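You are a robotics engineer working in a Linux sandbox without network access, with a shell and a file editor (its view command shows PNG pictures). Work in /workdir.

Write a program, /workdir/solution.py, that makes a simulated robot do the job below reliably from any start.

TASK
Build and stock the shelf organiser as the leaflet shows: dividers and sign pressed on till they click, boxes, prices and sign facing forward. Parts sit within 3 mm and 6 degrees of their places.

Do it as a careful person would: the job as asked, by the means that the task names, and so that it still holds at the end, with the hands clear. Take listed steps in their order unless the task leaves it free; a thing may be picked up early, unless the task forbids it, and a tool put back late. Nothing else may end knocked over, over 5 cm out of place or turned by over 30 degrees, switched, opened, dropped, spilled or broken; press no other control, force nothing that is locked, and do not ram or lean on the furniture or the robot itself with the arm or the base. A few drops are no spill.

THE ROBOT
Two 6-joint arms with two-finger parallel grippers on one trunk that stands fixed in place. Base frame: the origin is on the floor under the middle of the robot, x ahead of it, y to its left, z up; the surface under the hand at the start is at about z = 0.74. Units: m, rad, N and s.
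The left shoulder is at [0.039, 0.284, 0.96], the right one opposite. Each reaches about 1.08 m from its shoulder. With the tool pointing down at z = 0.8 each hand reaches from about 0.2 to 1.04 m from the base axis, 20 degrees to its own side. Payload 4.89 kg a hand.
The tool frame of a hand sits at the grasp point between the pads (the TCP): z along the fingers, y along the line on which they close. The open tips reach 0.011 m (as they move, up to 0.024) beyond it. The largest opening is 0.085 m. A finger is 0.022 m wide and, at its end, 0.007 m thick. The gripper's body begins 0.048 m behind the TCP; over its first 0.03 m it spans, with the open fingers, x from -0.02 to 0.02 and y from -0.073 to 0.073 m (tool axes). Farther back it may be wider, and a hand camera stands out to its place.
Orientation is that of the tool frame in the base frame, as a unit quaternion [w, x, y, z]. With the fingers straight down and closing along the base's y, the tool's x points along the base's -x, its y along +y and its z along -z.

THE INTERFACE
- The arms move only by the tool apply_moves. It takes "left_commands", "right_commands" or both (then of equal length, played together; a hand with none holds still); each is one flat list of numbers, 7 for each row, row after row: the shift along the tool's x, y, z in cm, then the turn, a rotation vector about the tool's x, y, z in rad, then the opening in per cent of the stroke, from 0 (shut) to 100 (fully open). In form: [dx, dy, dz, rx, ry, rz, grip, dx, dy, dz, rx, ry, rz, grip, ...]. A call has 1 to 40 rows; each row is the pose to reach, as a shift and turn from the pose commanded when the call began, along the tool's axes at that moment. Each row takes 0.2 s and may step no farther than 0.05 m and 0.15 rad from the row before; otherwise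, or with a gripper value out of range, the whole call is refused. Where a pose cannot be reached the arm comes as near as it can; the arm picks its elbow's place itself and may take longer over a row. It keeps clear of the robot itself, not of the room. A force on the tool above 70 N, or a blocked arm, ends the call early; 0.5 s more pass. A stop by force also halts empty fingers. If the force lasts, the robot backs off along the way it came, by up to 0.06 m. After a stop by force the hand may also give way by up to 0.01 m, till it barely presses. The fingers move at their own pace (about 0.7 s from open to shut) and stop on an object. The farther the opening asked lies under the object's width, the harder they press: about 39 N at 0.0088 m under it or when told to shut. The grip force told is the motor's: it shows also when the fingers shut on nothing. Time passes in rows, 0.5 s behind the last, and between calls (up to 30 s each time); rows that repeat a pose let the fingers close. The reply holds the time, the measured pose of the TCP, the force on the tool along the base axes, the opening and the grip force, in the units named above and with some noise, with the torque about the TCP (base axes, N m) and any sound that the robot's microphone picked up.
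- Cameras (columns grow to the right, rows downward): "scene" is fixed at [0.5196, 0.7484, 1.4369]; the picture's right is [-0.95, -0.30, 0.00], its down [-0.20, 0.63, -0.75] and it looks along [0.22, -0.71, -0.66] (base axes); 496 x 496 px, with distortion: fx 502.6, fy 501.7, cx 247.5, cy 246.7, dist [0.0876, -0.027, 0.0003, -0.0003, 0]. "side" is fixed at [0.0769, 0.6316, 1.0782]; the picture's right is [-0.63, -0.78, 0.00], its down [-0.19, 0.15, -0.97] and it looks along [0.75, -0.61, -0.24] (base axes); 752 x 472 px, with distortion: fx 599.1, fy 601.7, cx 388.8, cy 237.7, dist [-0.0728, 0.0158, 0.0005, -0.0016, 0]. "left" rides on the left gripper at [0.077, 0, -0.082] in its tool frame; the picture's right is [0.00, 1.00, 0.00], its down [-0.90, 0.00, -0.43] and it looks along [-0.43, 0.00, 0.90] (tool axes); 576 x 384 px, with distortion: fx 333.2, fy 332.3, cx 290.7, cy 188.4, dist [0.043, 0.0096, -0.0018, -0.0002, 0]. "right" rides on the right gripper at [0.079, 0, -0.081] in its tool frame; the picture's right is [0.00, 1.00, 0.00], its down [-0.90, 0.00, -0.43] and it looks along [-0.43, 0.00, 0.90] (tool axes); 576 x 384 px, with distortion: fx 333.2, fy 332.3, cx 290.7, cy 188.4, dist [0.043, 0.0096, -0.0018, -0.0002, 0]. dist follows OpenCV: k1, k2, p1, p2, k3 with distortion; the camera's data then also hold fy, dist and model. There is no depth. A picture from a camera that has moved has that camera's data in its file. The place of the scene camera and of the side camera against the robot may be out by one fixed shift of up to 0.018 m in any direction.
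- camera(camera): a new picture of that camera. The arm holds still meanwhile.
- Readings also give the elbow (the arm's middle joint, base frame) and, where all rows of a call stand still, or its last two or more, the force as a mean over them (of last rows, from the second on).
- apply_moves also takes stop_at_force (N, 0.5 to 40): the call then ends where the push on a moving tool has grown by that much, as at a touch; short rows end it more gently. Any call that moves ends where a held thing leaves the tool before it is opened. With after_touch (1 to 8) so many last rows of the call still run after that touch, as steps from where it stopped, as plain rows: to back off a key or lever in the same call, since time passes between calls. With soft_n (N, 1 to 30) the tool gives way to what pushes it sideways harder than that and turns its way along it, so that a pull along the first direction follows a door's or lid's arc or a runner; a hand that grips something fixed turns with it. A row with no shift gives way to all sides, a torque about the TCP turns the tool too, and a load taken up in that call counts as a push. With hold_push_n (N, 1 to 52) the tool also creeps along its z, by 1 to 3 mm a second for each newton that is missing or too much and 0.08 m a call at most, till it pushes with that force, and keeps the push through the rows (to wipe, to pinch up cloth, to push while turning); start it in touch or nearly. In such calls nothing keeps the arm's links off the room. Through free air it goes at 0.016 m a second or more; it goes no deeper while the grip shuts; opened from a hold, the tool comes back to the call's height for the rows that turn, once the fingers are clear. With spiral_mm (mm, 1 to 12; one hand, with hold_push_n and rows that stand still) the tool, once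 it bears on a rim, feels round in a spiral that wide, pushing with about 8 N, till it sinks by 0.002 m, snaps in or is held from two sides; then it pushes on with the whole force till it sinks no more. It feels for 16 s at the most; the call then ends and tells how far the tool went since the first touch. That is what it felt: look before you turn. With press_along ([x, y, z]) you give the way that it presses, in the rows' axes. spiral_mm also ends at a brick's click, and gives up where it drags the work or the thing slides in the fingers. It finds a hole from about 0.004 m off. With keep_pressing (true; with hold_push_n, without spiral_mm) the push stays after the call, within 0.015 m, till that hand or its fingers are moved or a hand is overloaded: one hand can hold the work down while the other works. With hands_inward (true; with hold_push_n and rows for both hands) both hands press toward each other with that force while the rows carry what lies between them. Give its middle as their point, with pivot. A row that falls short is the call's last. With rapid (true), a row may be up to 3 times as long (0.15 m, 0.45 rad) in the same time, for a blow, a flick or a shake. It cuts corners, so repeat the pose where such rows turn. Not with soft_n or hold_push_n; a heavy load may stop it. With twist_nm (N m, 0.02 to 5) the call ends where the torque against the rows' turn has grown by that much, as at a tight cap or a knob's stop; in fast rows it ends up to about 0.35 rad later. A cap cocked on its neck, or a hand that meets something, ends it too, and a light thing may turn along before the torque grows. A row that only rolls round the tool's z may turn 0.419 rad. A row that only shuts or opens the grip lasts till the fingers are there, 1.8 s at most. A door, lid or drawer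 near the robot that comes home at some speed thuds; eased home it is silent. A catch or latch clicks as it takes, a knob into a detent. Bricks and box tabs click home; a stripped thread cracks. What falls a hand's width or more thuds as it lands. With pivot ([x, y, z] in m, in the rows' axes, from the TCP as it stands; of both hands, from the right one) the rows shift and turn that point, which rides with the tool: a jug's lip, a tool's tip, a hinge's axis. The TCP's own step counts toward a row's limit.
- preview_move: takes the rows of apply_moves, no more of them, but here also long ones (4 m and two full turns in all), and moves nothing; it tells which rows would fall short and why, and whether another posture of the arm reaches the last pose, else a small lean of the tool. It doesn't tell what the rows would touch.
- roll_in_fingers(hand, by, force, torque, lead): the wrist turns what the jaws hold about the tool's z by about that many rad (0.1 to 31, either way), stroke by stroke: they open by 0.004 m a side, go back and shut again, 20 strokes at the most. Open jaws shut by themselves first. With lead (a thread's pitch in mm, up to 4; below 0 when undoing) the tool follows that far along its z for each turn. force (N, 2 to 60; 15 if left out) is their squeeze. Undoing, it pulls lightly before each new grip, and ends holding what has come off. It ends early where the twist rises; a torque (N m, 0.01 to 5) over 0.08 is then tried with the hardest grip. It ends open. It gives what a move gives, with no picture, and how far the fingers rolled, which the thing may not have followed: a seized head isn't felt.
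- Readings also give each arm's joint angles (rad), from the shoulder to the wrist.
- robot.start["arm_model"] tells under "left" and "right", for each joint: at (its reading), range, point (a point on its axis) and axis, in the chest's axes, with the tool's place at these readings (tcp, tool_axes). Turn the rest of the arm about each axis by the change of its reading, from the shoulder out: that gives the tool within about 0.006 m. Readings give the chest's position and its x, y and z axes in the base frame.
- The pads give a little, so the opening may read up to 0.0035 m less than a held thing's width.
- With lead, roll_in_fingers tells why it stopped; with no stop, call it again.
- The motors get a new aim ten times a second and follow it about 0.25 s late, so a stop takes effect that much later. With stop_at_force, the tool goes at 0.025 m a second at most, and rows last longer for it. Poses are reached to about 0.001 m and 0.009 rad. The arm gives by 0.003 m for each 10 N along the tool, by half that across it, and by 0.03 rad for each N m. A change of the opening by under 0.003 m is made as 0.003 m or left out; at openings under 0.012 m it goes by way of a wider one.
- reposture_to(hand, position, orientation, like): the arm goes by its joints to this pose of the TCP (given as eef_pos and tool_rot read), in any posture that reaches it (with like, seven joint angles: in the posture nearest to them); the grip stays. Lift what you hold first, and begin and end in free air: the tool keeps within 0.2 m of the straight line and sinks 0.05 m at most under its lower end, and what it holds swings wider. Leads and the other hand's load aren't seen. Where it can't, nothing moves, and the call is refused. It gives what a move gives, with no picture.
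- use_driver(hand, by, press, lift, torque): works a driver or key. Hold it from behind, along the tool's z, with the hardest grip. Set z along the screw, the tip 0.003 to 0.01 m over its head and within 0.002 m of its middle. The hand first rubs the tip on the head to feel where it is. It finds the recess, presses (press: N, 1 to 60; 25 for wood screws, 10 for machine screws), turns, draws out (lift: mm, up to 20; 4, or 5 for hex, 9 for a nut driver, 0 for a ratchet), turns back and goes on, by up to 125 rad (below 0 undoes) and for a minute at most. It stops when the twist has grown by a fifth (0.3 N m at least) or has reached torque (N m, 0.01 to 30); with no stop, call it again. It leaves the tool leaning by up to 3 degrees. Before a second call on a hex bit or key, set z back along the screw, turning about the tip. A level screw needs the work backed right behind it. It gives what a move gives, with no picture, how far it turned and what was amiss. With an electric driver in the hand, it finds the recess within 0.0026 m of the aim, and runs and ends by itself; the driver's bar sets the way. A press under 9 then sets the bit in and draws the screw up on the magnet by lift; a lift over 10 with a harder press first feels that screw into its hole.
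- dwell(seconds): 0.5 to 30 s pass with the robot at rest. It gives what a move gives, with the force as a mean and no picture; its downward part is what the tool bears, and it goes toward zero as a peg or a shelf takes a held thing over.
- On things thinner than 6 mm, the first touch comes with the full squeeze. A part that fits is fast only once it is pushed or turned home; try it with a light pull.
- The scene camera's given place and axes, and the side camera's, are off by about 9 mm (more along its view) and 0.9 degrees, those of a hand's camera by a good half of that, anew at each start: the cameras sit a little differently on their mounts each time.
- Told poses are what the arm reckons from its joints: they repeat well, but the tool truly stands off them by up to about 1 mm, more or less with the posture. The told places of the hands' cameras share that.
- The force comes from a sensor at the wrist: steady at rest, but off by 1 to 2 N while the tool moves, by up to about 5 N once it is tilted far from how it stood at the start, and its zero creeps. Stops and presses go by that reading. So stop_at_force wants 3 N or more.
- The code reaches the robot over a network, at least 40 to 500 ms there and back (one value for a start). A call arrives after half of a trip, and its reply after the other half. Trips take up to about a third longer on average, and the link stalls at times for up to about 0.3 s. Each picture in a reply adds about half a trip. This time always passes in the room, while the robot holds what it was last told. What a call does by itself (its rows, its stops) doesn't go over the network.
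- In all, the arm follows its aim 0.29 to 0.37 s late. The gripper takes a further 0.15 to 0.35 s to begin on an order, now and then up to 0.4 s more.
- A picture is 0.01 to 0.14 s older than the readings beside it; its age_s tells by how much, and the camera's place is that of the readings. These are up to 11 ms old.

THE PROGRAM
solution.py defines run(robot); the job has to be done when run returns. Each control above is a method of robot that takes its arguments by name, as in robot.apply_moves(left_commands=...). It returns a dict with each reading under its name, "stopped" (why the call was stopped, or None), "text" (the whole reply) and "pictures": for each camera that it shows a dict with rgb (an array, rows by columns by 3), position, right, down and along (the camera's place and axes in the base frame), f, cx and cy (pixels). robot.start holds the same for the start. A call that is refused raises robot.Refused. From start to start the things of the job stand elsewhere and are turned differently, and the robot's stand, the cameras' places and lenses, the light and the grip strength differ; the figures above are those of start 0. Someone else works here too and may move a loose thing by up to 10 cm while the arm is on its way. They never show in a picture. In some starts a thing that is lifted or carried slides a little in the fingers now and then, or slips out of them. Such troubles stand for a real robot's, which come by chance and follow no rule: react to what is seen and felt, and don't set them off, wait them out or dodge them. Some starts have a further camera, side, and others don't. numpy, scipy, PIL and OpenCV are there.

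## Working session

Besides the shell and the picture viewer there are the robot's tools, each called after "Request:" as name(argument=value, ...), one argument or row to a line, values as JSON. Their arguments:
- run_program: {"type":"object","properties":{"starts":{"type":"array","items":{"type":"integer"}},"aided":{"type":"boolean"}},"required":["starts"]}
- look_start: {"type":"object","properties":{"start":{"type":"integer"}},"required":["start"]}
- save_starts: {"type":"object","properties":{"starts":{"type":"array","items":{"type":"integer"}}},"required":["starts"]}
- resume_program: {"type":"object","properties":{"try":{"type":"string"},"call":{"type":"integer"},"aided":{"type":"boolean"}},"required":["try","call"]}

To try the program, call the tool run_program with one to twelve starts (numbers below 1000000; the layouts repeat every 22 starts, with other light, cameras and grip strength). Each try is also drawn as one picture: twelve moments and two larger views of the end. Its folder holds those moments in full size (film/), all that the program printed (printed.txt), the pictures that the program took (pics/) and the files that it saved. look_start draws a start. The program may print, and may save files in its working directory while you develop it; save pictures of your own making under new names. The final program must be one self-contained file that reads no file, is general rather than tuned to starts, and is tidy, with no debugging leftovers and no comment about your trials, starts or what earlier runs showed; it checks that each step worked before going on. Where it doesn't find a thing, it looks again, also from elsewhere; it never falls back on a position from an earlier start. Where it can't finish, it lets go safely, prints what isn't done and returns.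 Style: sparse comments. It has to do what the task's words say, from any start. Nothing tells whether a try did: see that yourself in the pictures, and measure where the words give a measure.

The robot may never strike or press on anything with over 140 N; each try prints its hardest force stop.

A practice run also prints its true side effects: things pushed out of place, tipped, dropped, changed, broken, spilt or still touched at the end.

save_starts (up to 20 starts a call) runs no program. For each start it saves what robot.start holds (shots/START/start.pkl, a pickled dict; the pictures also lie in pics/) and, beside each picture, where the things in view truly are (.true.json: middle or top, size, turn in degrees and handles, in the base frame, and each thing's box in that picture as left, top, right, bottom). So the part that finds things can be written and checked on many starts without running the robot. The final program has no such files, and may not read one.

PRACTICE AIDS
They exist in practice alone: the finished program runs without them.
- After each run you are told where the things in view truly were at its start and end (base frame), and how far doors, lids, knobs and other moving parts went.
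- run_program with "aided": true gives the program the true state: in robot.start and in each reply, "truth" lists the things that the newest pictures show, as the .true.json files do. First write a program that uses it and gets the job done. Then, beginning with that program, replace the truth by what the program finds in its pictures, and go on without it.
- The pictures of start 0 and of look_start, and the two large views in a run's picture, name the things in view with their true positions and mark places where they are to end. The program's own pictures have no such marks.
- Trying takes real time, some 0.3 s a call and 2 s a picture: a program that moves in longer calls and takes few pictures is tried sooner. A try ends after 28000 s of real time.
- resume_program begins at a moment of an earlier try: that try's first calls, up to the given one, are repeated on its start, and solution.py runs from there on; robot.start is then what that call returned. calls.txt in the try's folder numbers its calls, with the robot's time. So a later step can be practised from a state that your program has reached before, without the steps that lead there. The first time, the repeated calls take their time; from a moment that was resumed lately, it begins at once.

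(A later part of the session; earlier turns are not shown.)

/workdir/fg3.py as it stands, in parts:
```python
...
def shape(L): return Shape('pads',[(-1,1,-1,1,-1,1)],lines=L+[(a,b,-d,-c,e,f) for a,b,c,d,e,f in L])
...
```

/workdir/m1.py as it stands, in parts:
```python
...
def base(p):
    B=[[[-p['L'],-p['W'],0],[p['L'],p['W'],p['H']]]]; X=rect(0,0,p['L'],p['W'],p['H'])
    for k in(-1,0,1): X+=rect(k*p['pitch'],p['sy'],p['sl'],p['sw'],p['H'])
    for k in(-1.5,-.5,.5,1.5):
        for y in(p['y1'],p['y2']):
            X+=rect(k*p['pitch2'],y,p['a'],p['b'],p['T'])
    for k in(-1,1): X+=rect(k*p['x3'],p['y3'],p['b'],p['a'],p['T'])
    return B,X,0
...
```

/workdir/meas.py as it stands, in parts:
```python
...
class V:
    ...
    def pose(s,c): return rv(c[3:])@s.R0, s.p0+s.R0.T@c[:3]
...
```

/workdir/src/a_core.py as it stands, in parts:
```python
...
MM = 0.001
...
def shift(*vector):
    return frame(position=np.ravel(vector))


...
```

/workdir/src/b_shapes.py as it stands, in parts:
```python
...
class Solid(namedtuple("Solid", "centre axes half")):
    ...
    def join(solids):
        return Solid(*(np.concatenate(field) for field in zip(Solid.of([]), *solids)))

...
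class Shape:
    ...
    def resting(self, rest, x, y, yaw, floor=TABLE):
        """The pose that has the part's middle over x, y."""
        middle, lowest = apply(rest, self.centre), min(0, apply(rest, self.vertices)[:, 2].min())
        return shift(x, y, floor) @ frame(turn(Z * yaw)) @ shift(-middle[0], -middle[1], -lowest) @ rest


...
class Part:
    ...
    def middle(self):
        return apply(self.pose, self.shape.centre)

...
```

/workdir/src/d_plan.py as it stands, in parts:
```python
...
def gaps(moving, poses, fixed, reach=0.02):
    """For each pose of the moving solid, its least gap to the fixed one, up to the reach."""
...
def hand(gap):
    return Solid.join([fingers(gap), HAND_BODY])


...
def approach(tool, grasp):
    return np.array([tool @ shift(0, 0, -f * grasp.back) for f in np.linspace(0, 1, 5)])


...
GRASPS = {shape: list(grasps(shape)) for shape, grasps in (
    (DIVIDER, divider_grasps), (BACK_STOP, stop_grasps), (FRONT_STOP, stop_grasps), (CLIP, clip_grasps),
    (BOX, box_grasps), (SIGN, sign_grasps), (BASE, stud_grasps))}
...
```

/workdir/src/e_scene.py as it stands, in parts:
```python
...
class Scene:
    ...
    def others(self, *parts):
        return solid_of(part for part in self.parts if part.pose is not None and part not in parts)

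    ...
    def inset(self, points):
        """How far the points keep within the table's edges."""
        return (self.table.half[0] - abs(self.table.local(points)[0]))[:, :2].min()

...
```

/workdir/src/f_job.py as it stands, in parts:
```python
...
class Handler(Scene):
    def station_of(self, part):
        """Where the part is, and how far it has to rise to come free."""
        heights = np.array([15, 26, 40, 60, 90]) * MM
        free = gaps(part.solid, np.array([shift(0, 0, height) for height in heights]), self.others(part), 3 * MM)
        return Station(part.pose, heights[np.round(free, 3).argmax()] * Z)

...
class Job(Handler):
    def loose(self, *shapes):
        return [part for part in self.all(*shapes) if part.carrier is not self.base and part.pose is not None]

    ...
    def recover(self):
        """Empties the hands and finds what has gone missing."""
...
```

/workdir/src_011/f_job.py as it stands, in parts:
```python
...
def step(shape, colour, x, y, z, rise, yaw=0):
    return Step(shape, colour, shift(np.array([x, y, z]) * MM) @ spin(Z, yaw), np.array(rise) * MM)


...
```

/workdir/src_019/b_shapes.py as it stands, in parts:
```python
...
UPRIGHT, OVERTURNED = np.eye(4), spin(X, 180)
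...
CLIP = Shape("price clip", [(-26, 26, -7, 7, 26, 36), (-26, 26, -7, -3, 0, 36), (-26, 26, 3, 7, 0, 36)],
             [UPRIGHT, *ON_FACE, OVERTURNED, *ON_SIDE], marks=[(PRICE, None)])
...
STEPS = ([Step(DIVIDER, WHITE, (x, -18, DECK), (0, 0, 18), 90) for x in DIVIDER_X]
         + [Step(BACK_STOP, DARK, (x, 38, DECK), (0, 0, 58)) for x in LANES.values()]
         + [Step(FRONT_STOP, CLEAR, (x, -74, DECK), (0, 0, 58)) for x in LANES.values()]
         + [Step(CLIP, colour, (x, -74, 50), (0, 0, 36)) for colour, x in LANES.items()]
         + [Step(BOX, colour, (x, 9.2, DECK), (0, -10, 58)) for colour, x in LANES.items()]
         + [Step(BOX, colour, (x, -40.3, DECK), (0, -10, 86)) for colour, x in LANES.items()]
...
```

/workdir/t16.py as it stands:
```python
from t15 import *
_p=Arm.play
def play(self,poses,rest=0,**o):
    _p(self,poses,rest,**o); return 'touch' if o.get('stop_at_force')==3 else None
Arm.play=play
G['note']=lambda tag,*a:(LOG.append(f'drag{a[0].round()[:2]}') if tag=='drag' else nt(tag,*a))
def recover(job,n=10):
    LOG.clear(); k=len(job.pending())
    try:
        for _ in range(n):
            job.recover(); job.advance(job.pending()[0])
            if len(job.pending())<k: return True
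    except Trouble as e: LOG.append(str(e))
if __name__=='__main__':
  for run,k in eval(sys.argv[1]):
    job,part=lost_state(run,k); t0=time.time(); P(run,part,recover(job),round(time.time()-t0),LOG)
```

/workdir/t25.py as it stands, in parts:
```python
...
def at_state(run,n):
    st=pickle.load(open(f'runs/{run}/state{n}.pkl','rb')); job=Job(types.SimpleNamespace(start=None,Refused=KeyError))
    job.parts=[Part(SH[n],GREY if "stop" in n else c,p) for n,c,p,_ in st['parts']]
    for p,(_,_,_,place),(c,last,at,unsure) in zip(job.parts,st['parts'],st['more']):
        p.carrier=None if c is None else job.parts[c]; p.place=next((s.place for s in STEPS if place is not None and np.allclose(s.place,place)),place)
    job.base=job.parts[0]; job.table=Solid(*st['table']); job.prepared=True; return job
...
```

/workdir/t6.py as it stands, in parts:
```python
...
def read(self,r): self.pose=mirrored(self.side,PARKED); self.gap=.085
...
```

```bash
cd /workdir && cat src/c_vision.py | sed -n 301,560p; cat src/z_dev.py | head -130
```

```text
def pad_view(arm, views):
    """Sets the camera's place by the open finger pads, which stand still in its views; gives that picture."""
    still = copy.copy(views[0])
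    still.image, still.fingers = np.median([view.image for view in views], 0), NOTHING
    guesses = [Part(OPEN_PADS, DARK, shift(depth * MM * still.told[:3, 2]) @ still.tool) for depth in range(-30, 31, 6)]
    for pads in guesses:
        fit(pads, [still], NOTHING, np.array([14 * MM, 14 * MM, 4 * MM, 0, 0, 0]), still.told)
        fit(pads, [still], NOTHING, np.array([2 * MM, 2 * MM, 2 * MM, 0, 0, rad(1.5)]), still.told)
    pads = max(guesses, key=lambda guess: support(guess, [still], NOTHING))
    if support(pads, [still], NOTHING) < 0.6:
        return []
    arm.mount = inv(still.told) @ still.tool @ inv(pads.pose) @ still.camera
    return [still]


def calibrate(arm, base, views, stills):
    """Finds how the hand's camera sits on its mount, together with the base's pose."""
    spread = np.r_[[0.01] * 6, sliding(20, 5)]
    for width in (20, 16, 12, 8, 6, 4, 3, 2, 2):
        pivot = shift(base.middle)
        rows = [(np.c_[-far.jacobian(far.view.camera), far.jacobian(pivot)], *far.nearest(width))
                for far in outlines([base], views, NOTHING)]
        for still in stills:
            pads = Outline(Part(OPEN_PADS, DARK, still.tool), still, NOTHING)
            offset, weight = pads.nearest(4)
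            rows.append((np.c_[-pads.jacobian(still.camera), np.zeros((len(pads), 6))], offset, 30 * weight))
        step = robust_step(*map(np.concatenate, zip(*rows)), width, spread, 0)
        arm.mount = arm.mount @ twist(step[:6])
        base.pose = pivot @ twist(step[6:]) @ inv(pivot) @ base.pose
    return support(base, views, NOTHING)


# ---------------------------------------------------------------- finding parts

SURE, PLAUSIBLE = 0.78, 0.55


def evidence(views, colour, masks, corner, cell, size, heights):
    """For each height, the share of the views that see the colour at each cell."""
    total = np.zeros((len(heights), size[1], size[0], 2), np.float32)
    for view, mask in zip(views, masks):
        image = np.dstack([(view.colours & colour > 0) * mask, mask]).astype(np.float32)
        for level, height in zip(total, heights):
            level += view.from_above(image, corner, cell, size, height)
    return total[..., 0] / (total[..., 1] + 0.3)


def proposals(part, rest, views, masks, area, count):
    """Resting poses where the part's colour fills its shape and not the space round it."""
    shape = part.shape
    if shape in FOOTPRINTS and rest is shape.rests[0]:
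        return [pose @ rest for pose in proposals(Part(FOOTPRINTS[shape], part.colour), UPRIGHT, views, masks, area, count)]
    cell = float(np.clip(shape.radius / 18, 3 * MM, 8 * MM))
    corner = np.array(area[0]) - shape.radius
    size = ((np.array(area[1]) + shape.radius - corner) / cell).astype(int)
    top = np.ptp(apply(rest, shape.vertices)[:, 2])
    heights = TABLE + np.r_[np.array([0.1, 0.4, 0.7, 0.97]) * top, top + 3 * cell]
    levels = evidence(views, part.colour, masks, corner, cell, size, heights) ** 2
    span = int(shape.radius / cell) + 5
    steps = np.arange(-span, span + 1) * cell
    points = np.stack(np.meshgrid(heights, steps, steps, indexing="ij")[::-1], -1)
    best, yaws = np.full(size[::-1], -1.0), np.zeros(size[::-1])
    headings = {SIGN: (-180, 180), FOOTPRINTS[LEAFLET]: (-120, -59)}.get(shape, (-180, 0))
    for yaw in rad(np.arange(*headings, 6)):
        gaps = shape.solid.at(shape.resting(rest, 0, 0, yaw)).distance(points.reshape(-1, 3)).min(0)
        body, halo = gaps < cell / 2, (gaps > 1.5 * cell) & (gaps < 4 * cell)
        kernels = (body / body.sum() - halo / halo.sum()).reshape(points.shape[:3]).astype(np.float32)
        score = sum(cv2.filter2D(level, -1, kernel, borderType=cv2.BORDER_CONSTANT)
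                    for level, kernel in zip(levels, kernels))
        yaws[score > best] = yaw
        best = np.maximum(best, score)
    poses, rim = [], int(shape.radius / cell)
    best[:rim], best[-rim:], best[:, :rim], best[:, -rim:] = -1, -1, -1, -1
    for _ in range(count):
        row, column = np.unravel_index(best.argmax(), best.shape)
        if best[row, column] < 0.08:
            break
        poses.append(shape.resting(rest, *(corner + cell * np.array([column, row])), yaws[row, column]))
        cv2.circle(best, (int(column), int(row)), int(0.4 * shape.radius / cell) + 1, -1, -1)
    return poses


def best_views(part, views, others, count=6):
    def merit(view):
        return sum(map(len, outlines([part], [view], others))) / norm(view.camera[:3, 3] - part.middle)
    return sorted(views, key=merit)[-count:]


def variants(part):
    """The poses that colour alone does not tell apart."""
    if part.shape is LEAFLET:
        return [part.at(part.pose @ shift(0.04 * k, 0, 0)) for k in (0, 1, -1, 2, -2, 3, -3)]
    turns = {BOX: (0, 90, 15, -15, 30, -30, 45, -45, 60, -60, 75, -75), DIVIDER: (0, 180, 10, -10, 170, 190),
             CLIP: (0, 15, -15), BASE: (0, 180)}
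    return [turned(part, degrees) for degrees in turns.get(part.shape, (0,))]


def search(part, views, others, table, area, rests, wanted=1):
    """Up to so many parts like this one fitted within the area, with their scores, the best first."""
    masks = [view.uncovered(others.grown(1.5 * MM)) for view in views]
    if part.colour & (WHITE | DARK):
        masks = [mask * view.over(table) for mask, view in zip(masks, views)]
    reach = sliding(max(8, 0.1 * part.shape.radius / MM), 7)
    found = []
    for rest in rests:
        for pose in proposals(part, rest, views, masks, area, wanted + (7 if part.shape is LEAFLET else 2)):
            if sum(score > SURE for score, _ in found) >= wanted:
                break
            near = best_views(part.at(pose), views, others)
            for guess in variants(part.at(pose)):
                fit(guess, near, others, reach)
                score = likeness(guess, near, others)
                rivals = [entry for entry in found if entry[1].solid.distance(guess.middle[None]).min() < 0.02]
                if all(score > entry[0] for entry in rivals):
                    found = [entry for entry in found if entry not in rivals] + [(score, guess)]
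                if score > SURE or score < 0.1:
                    break
    return sorted(found, key=lambda entry: -entry[0])[:wanted]


class Sketch:
    """The straight edges in a view that none of the known parts accounts for."""

    BINS = 16

    def __init__(self, view, parts):
        self.view, self.eye = view, view.camera[:3, 3]
        red, yellow, light = view.chroma()
        detector = cv2.createLineSegmentDetector()
        found = [detector.detect(np.uint8(np.clip(128 + gain * (channel - np.percentile(channel, level)), 0, 255)))[0]
                 for channel, gain, level in ((light, 90, 50), (light, 200, 20), (yellow, 250, 50), (red, 300, 50))]
        strokes = np.concatenate([np.zeros((0, 1, 4))] + [lines for lines in found if lines is not None]).reshape(-1, 2, 2)
        strokes = strokes[norm(strokes[:, 1] - strokes[:, 0], axis=1) > 9]
        known = [np.stack([o.pixels - 4 * o.along, o.pixels + 4 * o.along], 1) for o in outlines(parts, [view], NOTHING)]
        dots = np.linspace(strokes[:, 0], strokes[:, 1], 7)
        self.known = self.nearness(np.concatenate([strokes[:0], *known]))
        explained = self.read(self.known, dots, strokes[:, 1] - strokes[:, 0])
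        unprinted = view.uncovered(solid_of(part for part in parts if part.shape is LEAFLET or part.shape is BOX and not part.carrier))
        bare = self.read(unprinted[None].repeat(self.BINS, 0), dots, X[:2])
        self.strokes = strokes[(explained.mean(0) < 0.5) & (bare.mean(0) > 0.6)]
        self.near = self.nearness(self.strokes)
        self.rays = np.dstack([self.strokes, np.ones((len(self.strokes), 2))]) @ np.linalg.inv(view.matrix[:, :3]).T

    def heading(self, ways):
        return np.rint(np.arctan2(ways[..., 1], ways[..., 0]) / np.pi * self.BINS).astype(int) % self.BINS

    def nearness(self, strokes):
        """For each heading and pixel, how near a stroke of about that heading passes."""
        blank = np.ones((self.BINS, *self.view.inside.shape), np.uint8)
        for (a, b), heading in zip(strokes.round().astype(int).tolist(), self.heading(strokes[:, 1] - strokes[:, 0])):
            for k in (-1, 0, 1):
                cv2.line(blank[(heading + k) % self.BINS], a, b, 0)
        return np.array([np.exp(-(cv2.distanceTransform(sheet, cv2.DIST_L2, 3).clip(0, 20) / 2.5) ** 2) for sheet in blank])

    def read(self, sheets, pixels, ways):
        columns, rows = np.moveaxis(np.rint(pixels.clip(0, np.array(sheets.shape[:0:-1]) - 1)).astype(int), -1, 0)
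        return sheets[self.heading(ways), rows, columns]

    def backing(self, points, ways):
        pixels = self.view.project(points)[0]
        return self.read(self.near, pixels, self.view.project(points + MM * ways)[0] - pixels)


def credit(part, sketches, others):
    """The part's likeness, less if it rests on edges that known parts account for."""
    hits = fresh = 0
    for sketch in sketches:
        for outline in outlines([part], [sketch.view], others):
            shown = outline.shown()
            hits, fresh = hits + shown.sum(), fresh + shown @ (1 - sketch.read(sketch.known, outline.pixels, outline.along))
    return likeness(part, [sketch.view for sketch in sketches], others) * min(1, fresh / (hits + 1) / 0.55)


def edges_in_space(sketches, target, others, longest, count=70):
    """The straight edges near the target on which the sketches agree best."""
    edges = []
    for a, b in itertools.permutations(sketches, 2):
        planes = np.cross(b.rays[:, 0], b.rays[:, 1])
        depths = (planes @ (b.eye - a.eye)) / (a.rays @ planes.T + 1e-12)
        ends = (a.eye + a.rays[:, :, None] * depths[..., None]).swapaxes(1, 2).reshape(-1, 2, 3)
        length = norm(ends[:, 1] - ends[:, 0], axis=1)
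        within = (abs(ends - np.r_[target[:2], TABLE + 0.1]) < (0.25, 0.25, 0.1)).all((1, 2))
        edges.append(ends[within & (length > 0.02) & (length < 1.1 * longest)])
    edges = np.concatenate(edges)
    ways, dots = edges[:, 1] - edges[:, 0], np.linspace(edges[:, 0], edges[:, 1], 6)
    length = norm(ways, axis=1)
    merit = np.mean([sketch.backing(dots, ways / length[:, None]) for sketch in sketches], (0, 1)) * length ** 0.3
    merit /= 1 + (norm((edges.mean(1) - target)[:, :2], axis=1) / 0.25) ** 2
    best = []
    for edge in edges[np.argsort(-merit)[:20 * count]]:
        printed = (others.distance(edge) < MM).any(0).all()
        if not printed and all(min(abs(edge - other).max(), abs(edge[::-1] - other).max()) > 4 * MM for other in best):
            best.append(edge)
    return best[:count]


def along(edge):
    """A pose at the edge's start whose x runs along it."""
    return frame(Rotation.align_vectors([edge[1] - edge[0]], [X])[0].as_matrix(), edge[0])


def ribs_of(shape):
    """The edges of the shape's blocks as length and pose, each way, but one only of those that are alike."""
    ribs = {min(tuple(apply(flip, [a, b]).round(4).ravel()) for flip in shape.flips): (norm(b - a), inv(along((a, b))))
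            for corners in shape.solid.corners()
            for (a, p), (b, q) in itertools.permutations(zip(corners, CORNERS), 2) if (p != q).sum() == 1}
    return list(ribs.values())


def trace(part, sketches, others, target):
    """Fits a part that lies near the target in any attitude: its score and the part."""
    shape, views, ribs = part.shape, [sketch.view for sketch in sketches], ribs_of(part.shape)
    rolls = np.array([spin(X, degrees) for degrees in range(0, 360, 8)])
    chosen = np.random.default_rng(0).permutation(len(shape.edges))[:50]
    guesses = []
    for edge in edges_in_space(sketches, target, others, shape.size.max()):
        pivot, length = along(edge), norm(edge[1] - edge[0])
        fitting = [shift(-offset * X) @ rib for full, rib in ribs if 0.45 < length / full < 1.3
                   for offset in np.linspace(0, full - length, min(5, 2 + int((full - length) / 0.008) * (full > length)))]
        poses = (pivot @ rolls @ np.reshape(fitting, (-1, 1, 4, 4))).reshape(-1, 4, 4)
        lowest = (poses[:, 2, :3] @ shape.vertices.T).min(1) + poses[:, 2, 3] - TABLE
        poses = poses[(lowest > -0.006) & (lowest < 0.13)]
        if len(poses):
            turns = poses[:, :3, :3].swapaxes(1, 2)
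            points, ways = shape.edges[chosen] @ turns + poses[:, None, :3, 3], shape.ways[chosen] @ turns
            merit = np.mean([sketch.backing(points, ways) for sketch in sketches], (0, 2))
            guesses.append((merit.max(), part.at(poses[merit.argmax()]), pivot))
    found = [(0, None)]
    for _, guess, pivot in sorted(guesses, key=lambda entry: -entry[0])[:20]:
        fit(guess, views, others, np.r_[6 * MM, 2 * MM, 2 * MM, rad([7, 3, 3])], pivot)
        fit(guess, views, others, np.r_[[2 * MM] * 3, rad([2, 2, 2])])
        lowest = apply(guess.pose, shape.vertices)[:, 2].min()
        afloat = min(lowest - TABLE, gaps(guess.solid, UPRIGHT[None], others)[0]) > 5 * MM
        found.append((credit(guess, sketches, others) * (0.6 if afloat else 1), guess))
    return max(found, key=lambda entry: entry[0])


def find_table(views):
    corner, cell = np.array([0.3, -1.2]), 0.006
    masks = [view.uncovered(NOTHING) for view in views]
    level = evidence(views, TAN, masks, corner, cell, (250, 400), [TABLE])[0]
    tan = cv2.morphologyEx((level > 0.4).astype(np.uint8), cv2.MORPH_OPEN, np.ones((3, 3)))
    patches = [patch for patch in cv2.findContours(tan, cv2.RETR_EXTERNAL, cv2.CHAIN_APPROX_SIMPLE)[0]
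               if cv2.contourArea(patch) * cell ** 2 > 0.01]
    if not patches:
        raise Trouble("the table is not in sight")
    centre, size, angle = cv2.minAreaRect(np.concatenate(patches))
    return Solid(np.r_[corner + cell * np.array(centre), TABLE - 0.02][None], spin(Z, angle)[None, :3, :3],
                 np.r_[cell * np.array(size) / 2, 0.02][None])


# ---------------------------------------------------------------- dev hooks
import pickle, time, traceback, base64, zlib
DEV = dict(job=None, calls=0, n=0, views=[], t=0, truth=[], told=set(), steps=set(), drops={})
SHAPES = {s.name: s for s in (BASE, DIVIDER, BACK_STOP, FRONT_STOP, CLIP, BOX, SIGN, RACK, LEAFLET)}
np.set_printoptions(suppress=True, precision=4, linewidth=200)

def dump_state(job):
    return dict(parts=[(p.shape.name, p.colour, p.pose, p.place) for p in job.parts], table=tuple(job.table),
                more=[(p.carrier and job.parts.index(p.carrier), list(p.trail), p.taken_at, p.unsure) for p in job.parts],
                arms={k: (a.mount, a.tint, a.opening, a.pose) for k, a in job.arms.items()})

def load_state(job, st):
    job.parts = [Part(SHAPES[n], GREY if "stop" in n else c, pose) for n, c, pose, _ in st['parts']]
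    for p, (_, _, _, place), (c, last, at, unsure) in zip(job.parts, st['parts'], st['more']):
        p.carrier, p.trail, p.taken_at, p.unsure = None if c is None else job.parts[c], last if isinstance(last, list) else [last] * (last is not None), at, unsure
        p.place = next((s.place for s in STEPS if place is not None and np.allclose(s.place, place)), place)
    job.base = job.parts[0]; job.table = Solid(*st['table']); job.prepared = st.get('prepared', False)
    for k, a in job.arms.items(): a.mount, a.tint, a.opening = st['arms'][k][:3]

def delta(pose, ref, axes):
    R = axes[:3, :3]
    return f"{(R.T @ (pose[:3,3]-ref[:3,3]) / MM).round(1)}{np.degrees(R.T @ rotvec(pose[:3,:3] @ ref[:3,:3].T)).round(1)}"

def kin(t, p):
    return p.shape.name in t['name'] and COLOUR_NAMES.get(p.colour, '') in t['name']

def true_error(part):
    ts = [t for t in DEV['truth'] if kin(t, part)]; b = [t for t in DEV['truth'] if 'base' in t['name']]
    if not ts or not b or part.place is None: return ''
    t = min(ts, key=lambda t: norm(np.array(t['centre']) - part.middle)); B = DEV['job'].base.pose
    e = B[:3, :3].T @ (np.array(t['centre']) - np.r_[b[0]['centre'][:2], TABLE]) - apply(part.place, part.shape.centre) + 0.2 * MM * Y * (part.shape is BOX)
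    return f"TRUE {(e / MM).round(1)} yaw {(t['yaw'] - b[0]['yaw'] + 180) % 360 - 180} tilt {t['tilt']}"

def note(tag, *a):
    job = DEV['job']; head = f"[{DEV['calls']} {DEV['t']:.0f}s] {tag}"
    if tag == 'found':
        part, views, target, score = a
        print(head, *[f"v{v.n}" for v in views], part, part and part.middle.round(3), part and part.pose[2, :3].round(2), f"{score:.2f}")
        for v in views if part else (): DEV['views'][v.n].setdefault('fits', []).append((tag, part.shape.name, part.colour, part.pose, part.pose, v.told))
    elif tag in ('seen', 'hold', 'base', 'done', 'audit'):
        part, views, ref = a[:3]; axes = a[3] if a[3] is not None else ref
        views = views if isinstance(views, list) else [views]; c = shift(part.shape.centre)
        print(head, *[f"v{v.n}" for v in views], delta(part.pose @ c, ref @ c, axes) if tag != 'base' else a[-1].round(1),
              *[f"{x:.2f}" for x in a[4:] if isinstance(x, float)], f"{part} {true_error(a[4])}" if tag in ('done', 'audit') else '')
        for v in views: DEV['views'][v.n].setdefault('fits', []).append((tag, part.shape.name, part.colour, part.pose, ref, v.told))
    elif tag == 'leg':
        print(head, a[0], a[0].middle.round(3), [(l.side[0], 'xyz'[abs(l.grasp.pose[:3,1]).argmax()] + f"{l.grasp.width*1e3:.0f}", (-l.grasp.pose[:3,2]).round(1).tolist(), l.station.pose[:2,3].round(2).tolist(), l.station.drop) for l in a[1]])
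    else:
        print(head, *[(x.round(1) if isinstance(x, np.ndarray) else round(x, 4) if isinstance(x, float) else 'force' if isinstance(x, str) and 'force on the tool changed' in x and len(x) < 250 else x) for x in a])

class Spy:
    def __init__(self, robot): self.r = robot; self.start = robot.start; self.Refused = robot.Refused
    def __getattr__(self, name):
        def call(**k):
            DEV['calls'] += 1; r = getattr(self.r, name)(**k); DEV['t'] = r.get('t', DEV['t'])
            if name != 'camera':
                rows = next((v for q, v in k.items() if q.endswith('_commands')), [])
                with open('replies.txt', 'a') as fh: fh.write(f"#{DEV['calls']} {[q for q in k]} n={len(rows)//7} last={rows[-7:]} {r['text']!r}\n")
            if name == 'camera':
                DEV['pic'] = r['pictures'][k['camera']]; T = r.get('truth') or []; DEV['truth'] = T = T['things'] if isinstance(T, dict) else T
                job = DEV['job']
                for t in T if DEV.get('surveyed') else ():
                    c = np.array(t['centre']); ps = [p for p in job.parts if kin(t, p)]; key = (t['name'], *(c * 100).round())
                    if ps and all(p.pose is None or norm(p.middle - c) > 0.008 for p in ps) and key not in DEV['told']:
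                        DEV['told'].add(key); print(f"[{DEV['calls']}]   ??", t['name'], t['centre'], t['yaw'], 'tilt', t['tilt'], 'known' if all(p.pose is not None for p in ps) else 'lost')
            if r.get('heard') or (r['stopped'] and 'changed by as much' not in r['stopped']): print(f"[{DEV['calls']}]   !!", r.get('heard'), (r['stopped'] or '')[:110])
            return r
        return call

_snap = Scene.snap
def snap(self, arm):
    v = _snap(self, arm); p = dict(DEV['pic']); p['png'] = cv2.imencode('.png', p.pop('rgb'))[1]
    v.n = len(DEV['views']); DEV['views'].append(dict(side=arm.side, tag=str(v.n), pic=p, tool=arm.pose, gap=arm.gap, state=dump_state(self), truth=DEV['truth']))
    return v
Scene.snap = snap

_init = Scene.__init__
def init(self, robot):
    _init(self, robot); DEV['job'] = self
Scene.__init__ = init

_advance = Job.advance
def advance(self, step):
    n = STEPS.index(step)
    if n == STOP_AT: raise SystemError('stop')
    if n not in DEV['steps']:
        DEV['steps'].add(n); DEV['n'] = n
        pickle.dump(dict(dump_state(self), step=n, calls=DEV['calls'], prepared=True), open(f'state{n}.pkl', 'wb'))
        print(f"=== step {n} call {DEV['calls']}")
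    return _advance(self, step)
Job.advance = advance

_survey = Scene.survey
def survey(self):
    _survey(self); DEV['surveyed'] = True; pickle.dump(dict(dump_state(self), calls=DEV['calls']), open('survey.pkl', 'wb'))
Scene.survey = survey

_follow = Arm.follow
def follow(self, waypoints, rest=2):
    n = DEV['n']
    if self.held and DEV['steps'] and n in DROPS and n not in DEV['drops']:
        rng = np.random.default_rng([n, int(abs(DEV['job'].base.pose[1, 3]) * 1e5)]); DEV['drops'][n] = True; rows = []
        self.play = lambda poses, rest=0: rows.extend(poses); _follow(self, waypoints); del self.play
        k = min(len(rows) - 1, int(rng.uniform(*DROP_SPAN) * len(rows))); part = self.held; out = []
        if k > 30: self.play(rows[:k - 30]); rows = rows[k - 30:]; k = 30
        for i, pose in enumerate(rows[:k + 4]):
            s = inv(self.pose) @ pose; out += [*(100 * s[:3, 3]), *rotvec(s[:3, :3]), 0 if self.opening == 0 and i < k else 100 * min(STROKE, self.opening if i < k else self.grasp.width + 0.012) / STROKE]
        self.read(self.robot.apply_moves(**{self.side + '_commands': np.round(out, 5).tolist()}))
        self.opening = min(STROKE, self.grasp.width + 0.012); print(f"[{DEV['calls']}] INJECTED drop of {part} at", (self.pose @ self.hold)[:3, 3].round(3))
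        self.feel('left the tool')
    return _follow(self, waypoints, rest)
Arm.follow = follow
RESUME, STOP_AT, DROPS, DROP_SPAN = None, 99, (), (0, 0.7)
_run = run
def run(robot):
    global RESUME
    if RESUME:
        RESUME = min(pickle.loads(zlib.decompress(base64.b64decode(RESUME))), key=lambda st: sum(norm(st['arms'][s][3][:3, 3] - robot.start[s + '_eef_pos']) for s in SIDES)); DEV['calls'] = RESUME['calls']; DEV['surveyed'] = True
        Scene.survey = lambda self: load_state(self, RESUME)
    t0 = time.process_time(); import sys; out = sys.stdout; sys.stdout = open('log.txt', 'w', buffering=1)
    try: _run(Spy(robot))
    except BaseException: print(traceback.format_exc()[-900:])
    print('cpu', round(time.process_time() - t0), 'calls', DEV['calls'], 'views', len(DEV['views']), 't', DEV['t'])
    pickle.dump(DEV['views'], open('views.pkl', 'wb')); sys.stdout = out
    print(''.join([l for l in open('log.txt') if not l.startswith(('[', '===', ' '))][-3:])[-300:])
```

```bash
cd /workdir && cat t15.py; export OMP_NUM_THREADS=1; timeout 300 python3 -u t25.py 019_start23 11 4
```

```text
from t10 import *
import builtins; P=builtins.print
def lost_state(run,k):
    job,arm=at_view(run,k); raw=pickle.load(open(f'runs/{run}/views.pkl','rb'))
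    f=[f for f in raw[k]['fits'] if f[0]=='found'][-1]; part=next(p for p in job.parts if p.pose is None and p.shape.name==f[1]); part.pose=f[3]; job.prepared=True
    return job,part
if __name__=='__main__':
  for run,k in(('020_start29',124),('020_start32',206),('020_start31',113)):
    job,part=lost_state(run,k); others=job.others(part)
    P(run,part.middle.round(3),'gap0',gaps(part.solid,np.array([shift(0,0,h*MM) for h in (0,3,6)]),others,.04).round(4))
    for l in (0.02,0.04): P(l,[(int(h),round(gaps(part.solid,np.array([shift(f*l*turn(rad(h)*Z)[:,0]+3*MM*Z) for f in np.linspace(0,1,9)]),others,.04).min()*1e3,1)) for h in range(0,360,20)].__repr__().replace('np.float64',''))
    skin=apply(part.pose,part.shape.skin); spot=skin[np.argmax(skin[:,2]-2*norm((skin-part.middle)[:,:2],axis=1))]
    touches=[Grasp(inv(part.pose)@shift(spot)@spin(Y,-lean)@spin(Z,yaw)@DOWN@shift(0,0,-fingertip(0)-lean*MM/5),0,0,0.04,lean/30,False) for lean in(0,20,40) for yaw in range(-90,91,30)]
    P(spot.round(3),np.round([leeway('left',t,Station(part.pose,0*Z),job.obstacles(part))*1e3 for t in touches],1))
1 -71 -42 90 True 16 ba:l0 drag[-5. 70.] pr:l0 ba:l0 pr:l60 pr:l0
```

```bash
cd /workdir && export OMP_NUM_THREADS=1; cat > t26.py <<'E'
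import faulthandler,sys; faulthandler.dump_traceback_later(45,repeat=True)
sys.argv=['t25.py','019_start23','11','2']
exec(open('t25.py').read())
E
timeout 140 python3 -u t26.py 2>&1 | grep -v site-packages | cut -c1-150 | head -60; cat t10.py | head -40
```

```text
1 -71 -42 90 True 18 ba:l0 drag[-5. 70.] pr:l0 ba:l0 pr:l60 pr:l0
Timeout (0:00:45)!
Thread 0x00007f1977d3b780 (most recent call first):
  File "src/b_shapes.py", line 44 in distance
  File "src/d_plan.py", line 8 in gaps
  File "src/d_plan.py", line 260 in free_spots
  File "src/f_job.py", line 357 in clear_away
  File "src/f_job.py", line 430 in advance
  File "/workdir/t16.py", line 11 in recover
  File "<string>", line 18 in <module>
  File "/workdir/t26.py", line 3 in <module>
Timeout (0:00:45)!
Thread 0x00007f1977d3b780 (most recent call first):
  File "src/d_plan.py", line 12 in gaps
  File "src/d_plan.py", line 50 in room
  File "src/d_plan.py", line 210 in <genexpr>
  File "src/d_plan.py", line 210 in leeway
  File "src/d_plan.py", line 245 in plan
  File "src/f_job.py", line 336 in route_for
  File "src/f_job.py", line 439 in advance
  File "/workdir/t16.py", line 11 in recover
  File "<string>", line 18 in <module>
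  File "/workdir/t26.py", line 3 in <module>
Timeout (0:00:45)!
Thread 0x00007f1977d3b780 (most recent call first):
  File "src/a_core.py", line 109 in inverse_kinematics
  File "src/d_plan.py", line 190 in strain
  File "src/d_plan.py", line 202 in station_costs
  File "src/d_plan.py", line 217 in plan
  File "src/f_job.py", line 336 in route_for
  File "src/f_job.py", line 345 in make_room
  File "src/f_job.py", line 445 in <genexpr>
  File "src/f_job.py", line 445 in advance
  File "/workdir/t16.py", line 11 in recover
  File "<string>", line 18 in <module>
  File "/workdir/t26.py", line 3 in <module>
"""state at a view -> job with a kinematic robot"""
from t6 import *
def at_view(run,k):
    raw=pickle.load(open(f'runs/{run}/views.pkl','rb')); st=raw[k]['state']
    job=Job(types.SimpleNamespace(start=None,Refused=KeyError))
    job.parts=[Part(SH[n],GREY if "stop" in n else c,p) for n,c,p,_ in st['parts']]
    for p,(_,_,_,place),(c,last,at,unsure) in zip(job.parts,st['parts'],st['more']):
        p.carrier,p.trail,p.taken_at,p.unsure=None if c is None else job.parts[c],last if isinstance(last,list) else [last]*(last is not None),at,unsure
        p.place=next((s.place for s in STEPS if place is not None and np.allclose(s.place,place)),place)
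    job.base=job.parts[0]; job.table=Solid(*st['table'])
    for s,a in job.arms.items(): a.mount,a.tint,a.opening,a.pose=st["arms"][s]; a.gap=a.opening
    return job,job.arms[raw[k]['side']]
if __name__=='__main__':
  for run,k,sh in(('013_start15',81,FRONT_STOP),('013_start12',128,SIGN)):
    job,arm=at_view(run,k); part=min(job.all(sh),key=lambda p:norm(p.middle-arm.pose[:3,3])); arm.held=part; arm.hold=inv(arm.pose)@part.pose; arm.gap=.005
    print(arm.side,arm.pose[:3].round(2),part.middle)
    down=.058 if sh is FRONT_STOP else .018
    tool=shift(0,0,-down)@arm.pose; tools=[arm.pose,tool,tool@shift(0,0,-.06)]
    reserved=Solid.join([body(arm.side,t,STROKE).grown(.03) for t in tools]); o=job.partner(arm)
    target=(part.middle+np.r_[part.middle[:2],TABLE])/2; T=shift(target)@VANTAGES
    s=strain(o.side,T); ok=np.isfinite(s); print('reach',ok.sum())
    for name,fx in(('obst',job.obstacles()),('res',Solid.join([job.obstacles(),reserved]))):
        r=room(o.side,inverse_kinematics(o.side,T[ok])[0],hand(STROKE),fx); print(name,(r>.019).sum())
    eyes=(T[ok]@CAMERA)[:,:3,3][r>.019]-part.middle; print(np.unique(eyes.round(2),axis=0)[:20].tolist())
    print(_sv if 0 else '', __import__('t6')._sv(job,arm,tools))
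```

```bash
cd /workdir && export OMP_NUM_THREADS=1; (timeout 2400 python3 -u t25.py 019_start23 11 14 > tmp/t25a.txt 2>&1 &) ; cat t6.py | head -70; timeout 500 python3 -u t6.py '[2,14,5]' 2>&1 | cut -c1-260
```

```text
"""kinematic dry run of the planning on surveyed layouts"""
from dv import *
import dv,os,traceback
G=vars(dv)
LOG=[]
def nt(tag,*a):
    if tag=='leg': LOG.append(a[0].shape.name[:2]+':'+a[1][0].side[0]+f"{np.degrees(np.arccos(min(1,-(a[1][0].station.pose@a[1][0].grasp.pose)[2,2]))):.0f}")
    if tag=='pull': LOG.append(f'PULL{a[0].round()[:2]}{a[1]}')
    if tag=='difficulty': LOG.append(f'D{a[0].max():.1f}/{a[0].sum():.0f}')
G['note']=nt
G['print']=lambda m:LOG.append('!'+m[4:30])
def play(self,poses,rest=0,**o):
    self.pose=poses[-1]; self.gap=self.opening if self.opening>0 else getattr(self,'want',0); self.rows=getattr(self,'rows',0)+len(poses)+rest+3.5
    if self.held: self.held.pose=self.pose@self.hold
    if 'hold_push_n' in o: self.heard='snap'
    if 'stop_at_force' in o and self.held: return None
Arm.play=play
def read(self,r): self.pose=mirrored(self.side,PARKED); self.gap=.085
Arm.read=read
_c=Handler.close_on
def close_on(self,arm,part,grasp):
    arm.want=grasp.width; _c(self,arm,part,grasp._replace(width=grasp.width+(.004 if part.shape is BOX else 0)) if 0 else grasp)
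Handler.close_on=close_on
_g=Arm.grip
def grip(self,o):
    _g(self,o)
    if hasattr(self,'want') and abs(o-self.want+.004)<1e-6: self.gap=self.want
Arm.grip=grip
Scene.snap=lambda self,arm:types.SimpleNamespace(camera=arm.pose@CAMERA,arm=arm,told=np.eye(4))
Handler.confirm=lambda *a:True
Handler.inspect_hold=lambda *a:1
Scene.anchor=lambda self,c,*a:c.pose
Handler.check=lambda *a:True
def _find(self,p): LOG.append('find'); self.put(p,p.trail[-1])
Scene.find=_find
_sv=Handler.side_view
def sv(self,arm,tools):
    v=_sv(self,arm,tools)
    if v is None: LOG.append('(nosv)')
    else:
        s=v.camera[:3,3]-arm.held.middle; c=abs(s@arm.pose[:3,1])/norm(s)
        if c<.4: LOG.append(f'(sv{c:.1f})')
    return v
Handler.side_view=sv
def job_for(s):
    job=Job(types.SimpleNamespace(start=None,Refused=KeyError))
    if os.path.exists(f'tmp/survey{s}.pkl'):
        st=pickle.load(open(f'tmp/survey{s}.pkl','rb')); job.parts=[Part(SH[n],GREY if 'stop' in n else c,p) for n,c,p,_ in st['parts']]; job.table=Solid(*st['table'])
    else:
        cal,P,tb=pickle.load(open(f'tmp/parts{s}.pkl','rb')); job.parts=[Part(SH[n],c,p) for n,c,p in P]; job.table=Solid(*tb)
        if s==10: job.parts.pop(1)
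        rack=job.all(RACK)[0]; k=1 if rack.pose[1,0]<0 else -1
        for sl in SLOTS: job.parts.append(Part(BACK_STOP,GREY,rack.pose@sl) if sl[0,3]*k>0 else Part(FRONT_STOP,CLEAR,rack.pose@sl))
    rack=job.all(RACK)[0]
    for p in job.all(*STOPS): p.carrier,p.place=rack,inv(rack.pose)@p.pose
    job.base=job.parts[0]; return job
if __name__=='__main__':
  for s in eval(sys.argv[1]):
    job=job_for(s); LOG.clear(); t0=time.time()
    try: job.work(); job.withdraw()
    except Exception: LOG.insert(0,'FAIL '+traceback.format_exc()[-400:])
    __builtins__.print(s,f'cpu {time.time()-t0:.0f} sim {sum(a.rows for a in job.arms.values())*.2:.0f}',' '.join(LOG)[:600])
2 cpu 30 sim 1118 D2.3/6 di:l30 di:l60 di:l0 di:l60 di:l0 di:l60 di:l0 di:l60 di:l15 ba:l0 ba:l15 ba:l30 fr:l0 fr:l0 fr:l0 pr:r45 pr:l15 pr:l0 pr:r0 bo:r30 bo:r15 bo:r15 bo:r30 bo:r0 bo:r15 bo:r0 si:r40 si:l45
14 cpu 25 sim 1058 D30.0/187 PULL[-160.   20.]['teal box'] bo:l0 find D0.8/2 di:l15 di:l15 di:l60 di:l0 di:l60 di:l0 di:l60 di:l0 ba:l15 ba:l0 ba:l0 fr:l0 fr:l0 fr:l0 pr:r15 pr:r30 pr:l15 bo:r0 si:r40 pr:r15 bo:r30 bo:r0 bo:r0 bo:r30 bo:r0 bo:r0 si:r0
5 cpu 38 sim 1123 D30.0/33 PULL[-40.  -0.][] find D0.8/2 di:l15 di:l0 di:l60 di:l0 di:l60 di:l0 di:l15 di:l60 di:l0 ba:l15 ba:l0 ba:l0 fr:l0 fr:l0 fr:l0 pr:l0 pr:l15 pr:r15 bo:r15 bo:l15 bo:l45 bo:r0 bo:r0 bo:l15 si:r30 bo:r30 bo:l0 bo:r15 si:r15
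```

```bash
cd /workdir && cat ev.sh; sleep 420; cat tmp/t25a.txt
```

```text
python3 t22.py $1 "$2" 0 & python3 t22.py $1 "$2" 1; wait
python3 - <<E
import pickle,numpy as np
o={**pickle.load(open('tmp/ev_${1}0.pkl','rb')),**pickle.load(open('tmp/ev_${1}1.pkl','rb'))}
ok=sorted((round(v[1]*100),i) for i,v in o.items() if v[2]<.008); bad=sorted(((round(v[1]*100),i,v[3]<.16) for i,v in o.items() if v[2]>=.008),reverse=True)
print('ok',len(ok),'median',ok[len(ok)//2][0],' '.join(f'{s}:{i}' for s,i in ok[:14])); print('false',len(bad),'near',sum(b[2] for b in bad),' '.join(f'{s}:{i}'+'*'*int(n) for s,i,n in bad[:26])); print('time',np.mean([v[4] for v in o.values()]).round(1))
E
1 -71 -42 90 True 18 ba:l0 drag[-5. 70.] pr:l0 ba:l0 pr:l60 pr:l0
3 3 9 53 None 314 fr:l0 ba:l0 drag[10. 39.] pr:l0 ba:l0 fr:l0 drag[-20.  -1.] drag[-19.  -8.] drag[-8. 19.]
4 73 -50 29 True 15 ba:l0 drag[11. 17.] drag[24. 97.] ba:l0 pr:l45 pr:l30
1 81 -40 77 True 11 fr:l0 pr:l0 fr:l0 pr:r60 pr:r0
2 88 -4 112 True 13 fr:l0 drag[-17. -68.] pr:l0 fr:l0 pr:r60 pr:l0
0 -71 -40 113 True 2 drag[-17.  11.] pr:r0
```

```bash
cd /workdir && export OMP_NUM_THREADS=1; cat > t27.py <<'E'
"""random drops on the table: t27.py run step n [rests]"""
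from t25 import *
rng=np.random.default_rng(2); n=int(sys.argv[2]); step=STEPS[n]
for i in range(int(sys.argv[3])):
    job=at_state(sys.argv[1],n); part=next(p for p in job.loose(step.shape) if p.colour==step.colour); a=part.middle; part.carrier=None; o=job.others(part)
    b=(job.base.pose@step.place)[:3,3]; rests=eval(sys.argv[4]) if len(sys.argv)>4 else range(len(step.shape.rests))
    r=rests[i%len(rests)]
    while True:
        x,y,_=a+rng.uniform(0,1)*(b-a)+rng.normal(size=3)*.04; yaw=rng.uniform(0,6.28)
        part.pose=step.shape.resting(step.shape.rests[r],x,y,yaw)
        if gaps(part.solid,UPRIGHT[None],o)[0]>0 and job.inset(part.middle[None])>.01: break
    t0=time.time(); ok=recover(job,9); P(r,round(x*1e3),round(y*1e3),round(np.degrees(yaw))%180,ok,round(time.time()-t0),' '.join(l for l in LOG if l!='find')[:110])
E
timeout 550 python3 -u t27.py 019_start23 11 10 '[3,3,4,5,1]'; cat tmp/t25a.txt | tail -n +7
```

```text
3 -3 -48 48 True 209 fr:l0 drag[-24. -97.] fr:l0 bo:r0 pr:r45 pr:l60 pr:r0
5 6 -54 167 True 20 ba:l0 drag[-8. 19.] drag[24. 97.] ba:l0 pr:l45 pr:r30 pr:l0
3 87 7 37 None 353 fr:l0 ba:l0 drag[21. 34.] pr:l0 ba:l0 fr:l0 drag[-15. -13.] drag[-17.  11.] drag[-20.  -1.]
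5 -98 -7 94 True 17 ba:l0 drag[-1. 20.] pr:l30 ba:l0 pr:l30 pr:l30 pr:l0
0 -88 -29 122 True 3 drag[ 5. 19.] pr:r15
5 -98 -4 42 True 18 ba:l0 drag[37. 60.] ba:l0 drag[76. 65.] pr:l60 pr:l0
4 -77 -4 71 True 15 ba:l0 drag[-5. 70.] ba:l15 pr:l30
5 -1 -15 172 True 11 fr:l0 drag[-24. -97.] fr:l0 pr:l45 pr:r30 pr:l0
```

```bash
cd /workdir && export OMP_NUM_THREADS=1; cat > t28.py <<'E'
from t25 import *
step=STEPS[11]; job=at_state('019_start23',11); part=next(p for p in job.loose(step.shape) if p.colour==step.colour)
x,y,_=part.middle; P(part.middle,job.base.middle)
gs=GRASPS[CLIP]
for r,rest in enumerate(CLIP.rests):
    part.pose=CLIP.resting(rest,x,y,0.3); st=job.station_of(part)
    ok=[i for i,g in enumerate(gs) if (st.pose@g.pose)[2,2]<-.3 and gaps(hand(g.opening),approach(shift(0,0,2*MM)@st.pose@g.pose,g),job.table).min()>2*MM]
    P(r,ok)
for i,g in enumerate(gs): 
    if i%2==0: P(i,round(g.width*1e3),(-g.pose[:3,2]).round(2),end='; ')
E
timeout 100 python3 -u t28.py
```

```text
[ 0.733  -0.1821  0.758 ] [0.7628 0.1119 0.7461]
0 [0, 1, 2, 3, 4, 5, 6, 7, 8, 9, 10, 11, 12, 13, 14, 17, 18, 19, 20, 21, 22, 23, 24, 25, 26, 27, 28, 29, 30, 31, 32, 35, 43, 46, 47, 50, 51, 80, 84, 85, 88, 89]
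1 [36, 37, 38, 39, 40, 41, 42, 43, 44, 45, 46, 47, 48, 49, 50, 53, 54, 55, 56, 57, 58, 59, 60, 61, 62, 63, 64, 65, 66, 67, 68, 71]
2 [72, 73, 74, 75, 76, 77, 78, 79, 80, 81, 82, 83, 84, 85, 86, 89, 90, 91, 92, 93, 94, 95, 96, 97, 98, 99, 100, 101, 102, 103, 104, 107]
3 [44, 48, 52, 53, 79, 83, 86, 87, 108, 109, 110, 111, 112, 113, 114, 115, 116, 117, 118, 119, 120, 121, 122, 125]
4 [8, 12, 13, 16, 17, 61, 64, 65, 68, 69, 98, 102, 103, 106, 107]
5 [7, 10, 11, 14, 15, 62, 66, 67, 70, 71, 97, 100, 101, 104, 105]
0 14 [-0. -0.  1.]; 2 14 [ 0.26 -0.    0.97]; 4 14 [-0.26 -0.    0.97]; 6 14 [ 0.5  -0.    0.87]; 8 14 [-0.5  -0.    0.87]; 10 14 [ 0.71 -0.    0.71]; 12 14 [-0.71 -0.    0.71]; 14 14 [ 0.87 -0.    0.5 ]; 16 14 [-0.87 -0.    0.5 ]; 18 52 [-0. -0.  1.]; 20 52 [-0.   -0.26  0.97]; 22 52 [-0.    0.26  0.97]; 24 52 [-0.   -0.5   0.87]; 26 52 [-0.    0.5   0.87]; 28 52 [-0.   -0.71  0.71]; 30 52 [-0.    0.71  0.71]; 32 52 [-0.   -0.87  0.5 ]; 34 52 [-0.    0.87  0.5 ]; 36 52 [-0.  1. -0.]; 38 52 [-0.    0.97  0.26]; 40 52 [-0.    0.97 -0.26]; 42 52 [-0.    0.87  0.5 ]; 44 52 [-0.    0.87 -0.5 ]; 46 52 [-0.    0.71  0.71]; 48 52 [-0.    0.71 -0.71]; 50 52 [-0.    0.5   0.87]; 52 52 [-0.    0.5  -0.87]; 54 36 [-0.  1. -0.]; 56 36 [-0.26  0.97 -0.  ]; 58 36 [ 0.26  0.97 -0.  ]; 60 36 [-0.5   0.87 -0.  ]; 62 36 [ 0.5   0.87 -0.  ]; 64 36 [-0.71  0.71 -0.  ]; 66 36 [ 0.71  0.71 -0.  ]; 68 36 [-0.87  0.5  -0.  ]; 70 36 [ 0.87  0.5  -0.  ]; 72 52 [-0. -1. -0.]; 74 52 [-0.   -0.97 -0.26]; 76 52 [-0.   -0.97  0.26]; 78 52 [-0.   -0.87 -0.5 ]; 80 52 [-0.   -0.87  0.5 ]; 82 52 [-0.   -0.71 -0.71]; 84 52 [-0.   -0.71  0.71]; 86 52 [-0.   -0.5  -0.87]; 88 52 [-0.   -0.5   0.87]; 90 36 [-0. -1. -0.]; 92 36 [ 0.26 -0.97 -0.  ]; 94 36 [-0.26 -0.97 -0.  ]; 96 36 [ 0.5  -0.87 -0.  ]; 98 36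 [-0.5  -0.87 -0.  ]; 100 36 [ 0.71 -0.71 -0.  ]; 102 36 [-0.71 -0.71 -0.  ]; 104 36 [ 0.87 -0.5  -0.  ]; 106 36 [-0.87 -0.5  -0.  ]; 108 52 [-0. -0. -1.]; 110 52 [-0.    0.26 -0.97]; 112 52 [-0.   -0.26 -0.97]; 114 52 [-0.    0.5  -0.87]; 116 52 [-0.   -0.5  -0.87]; 118 52 [-0.    0.71 -0.71]; 120 52 [-0.   -0.71 -0.71]; 122 52 [-0.    0.87 -0.5 ]; 124 52 [-0.   -0.87 -0.5 ]; 
```

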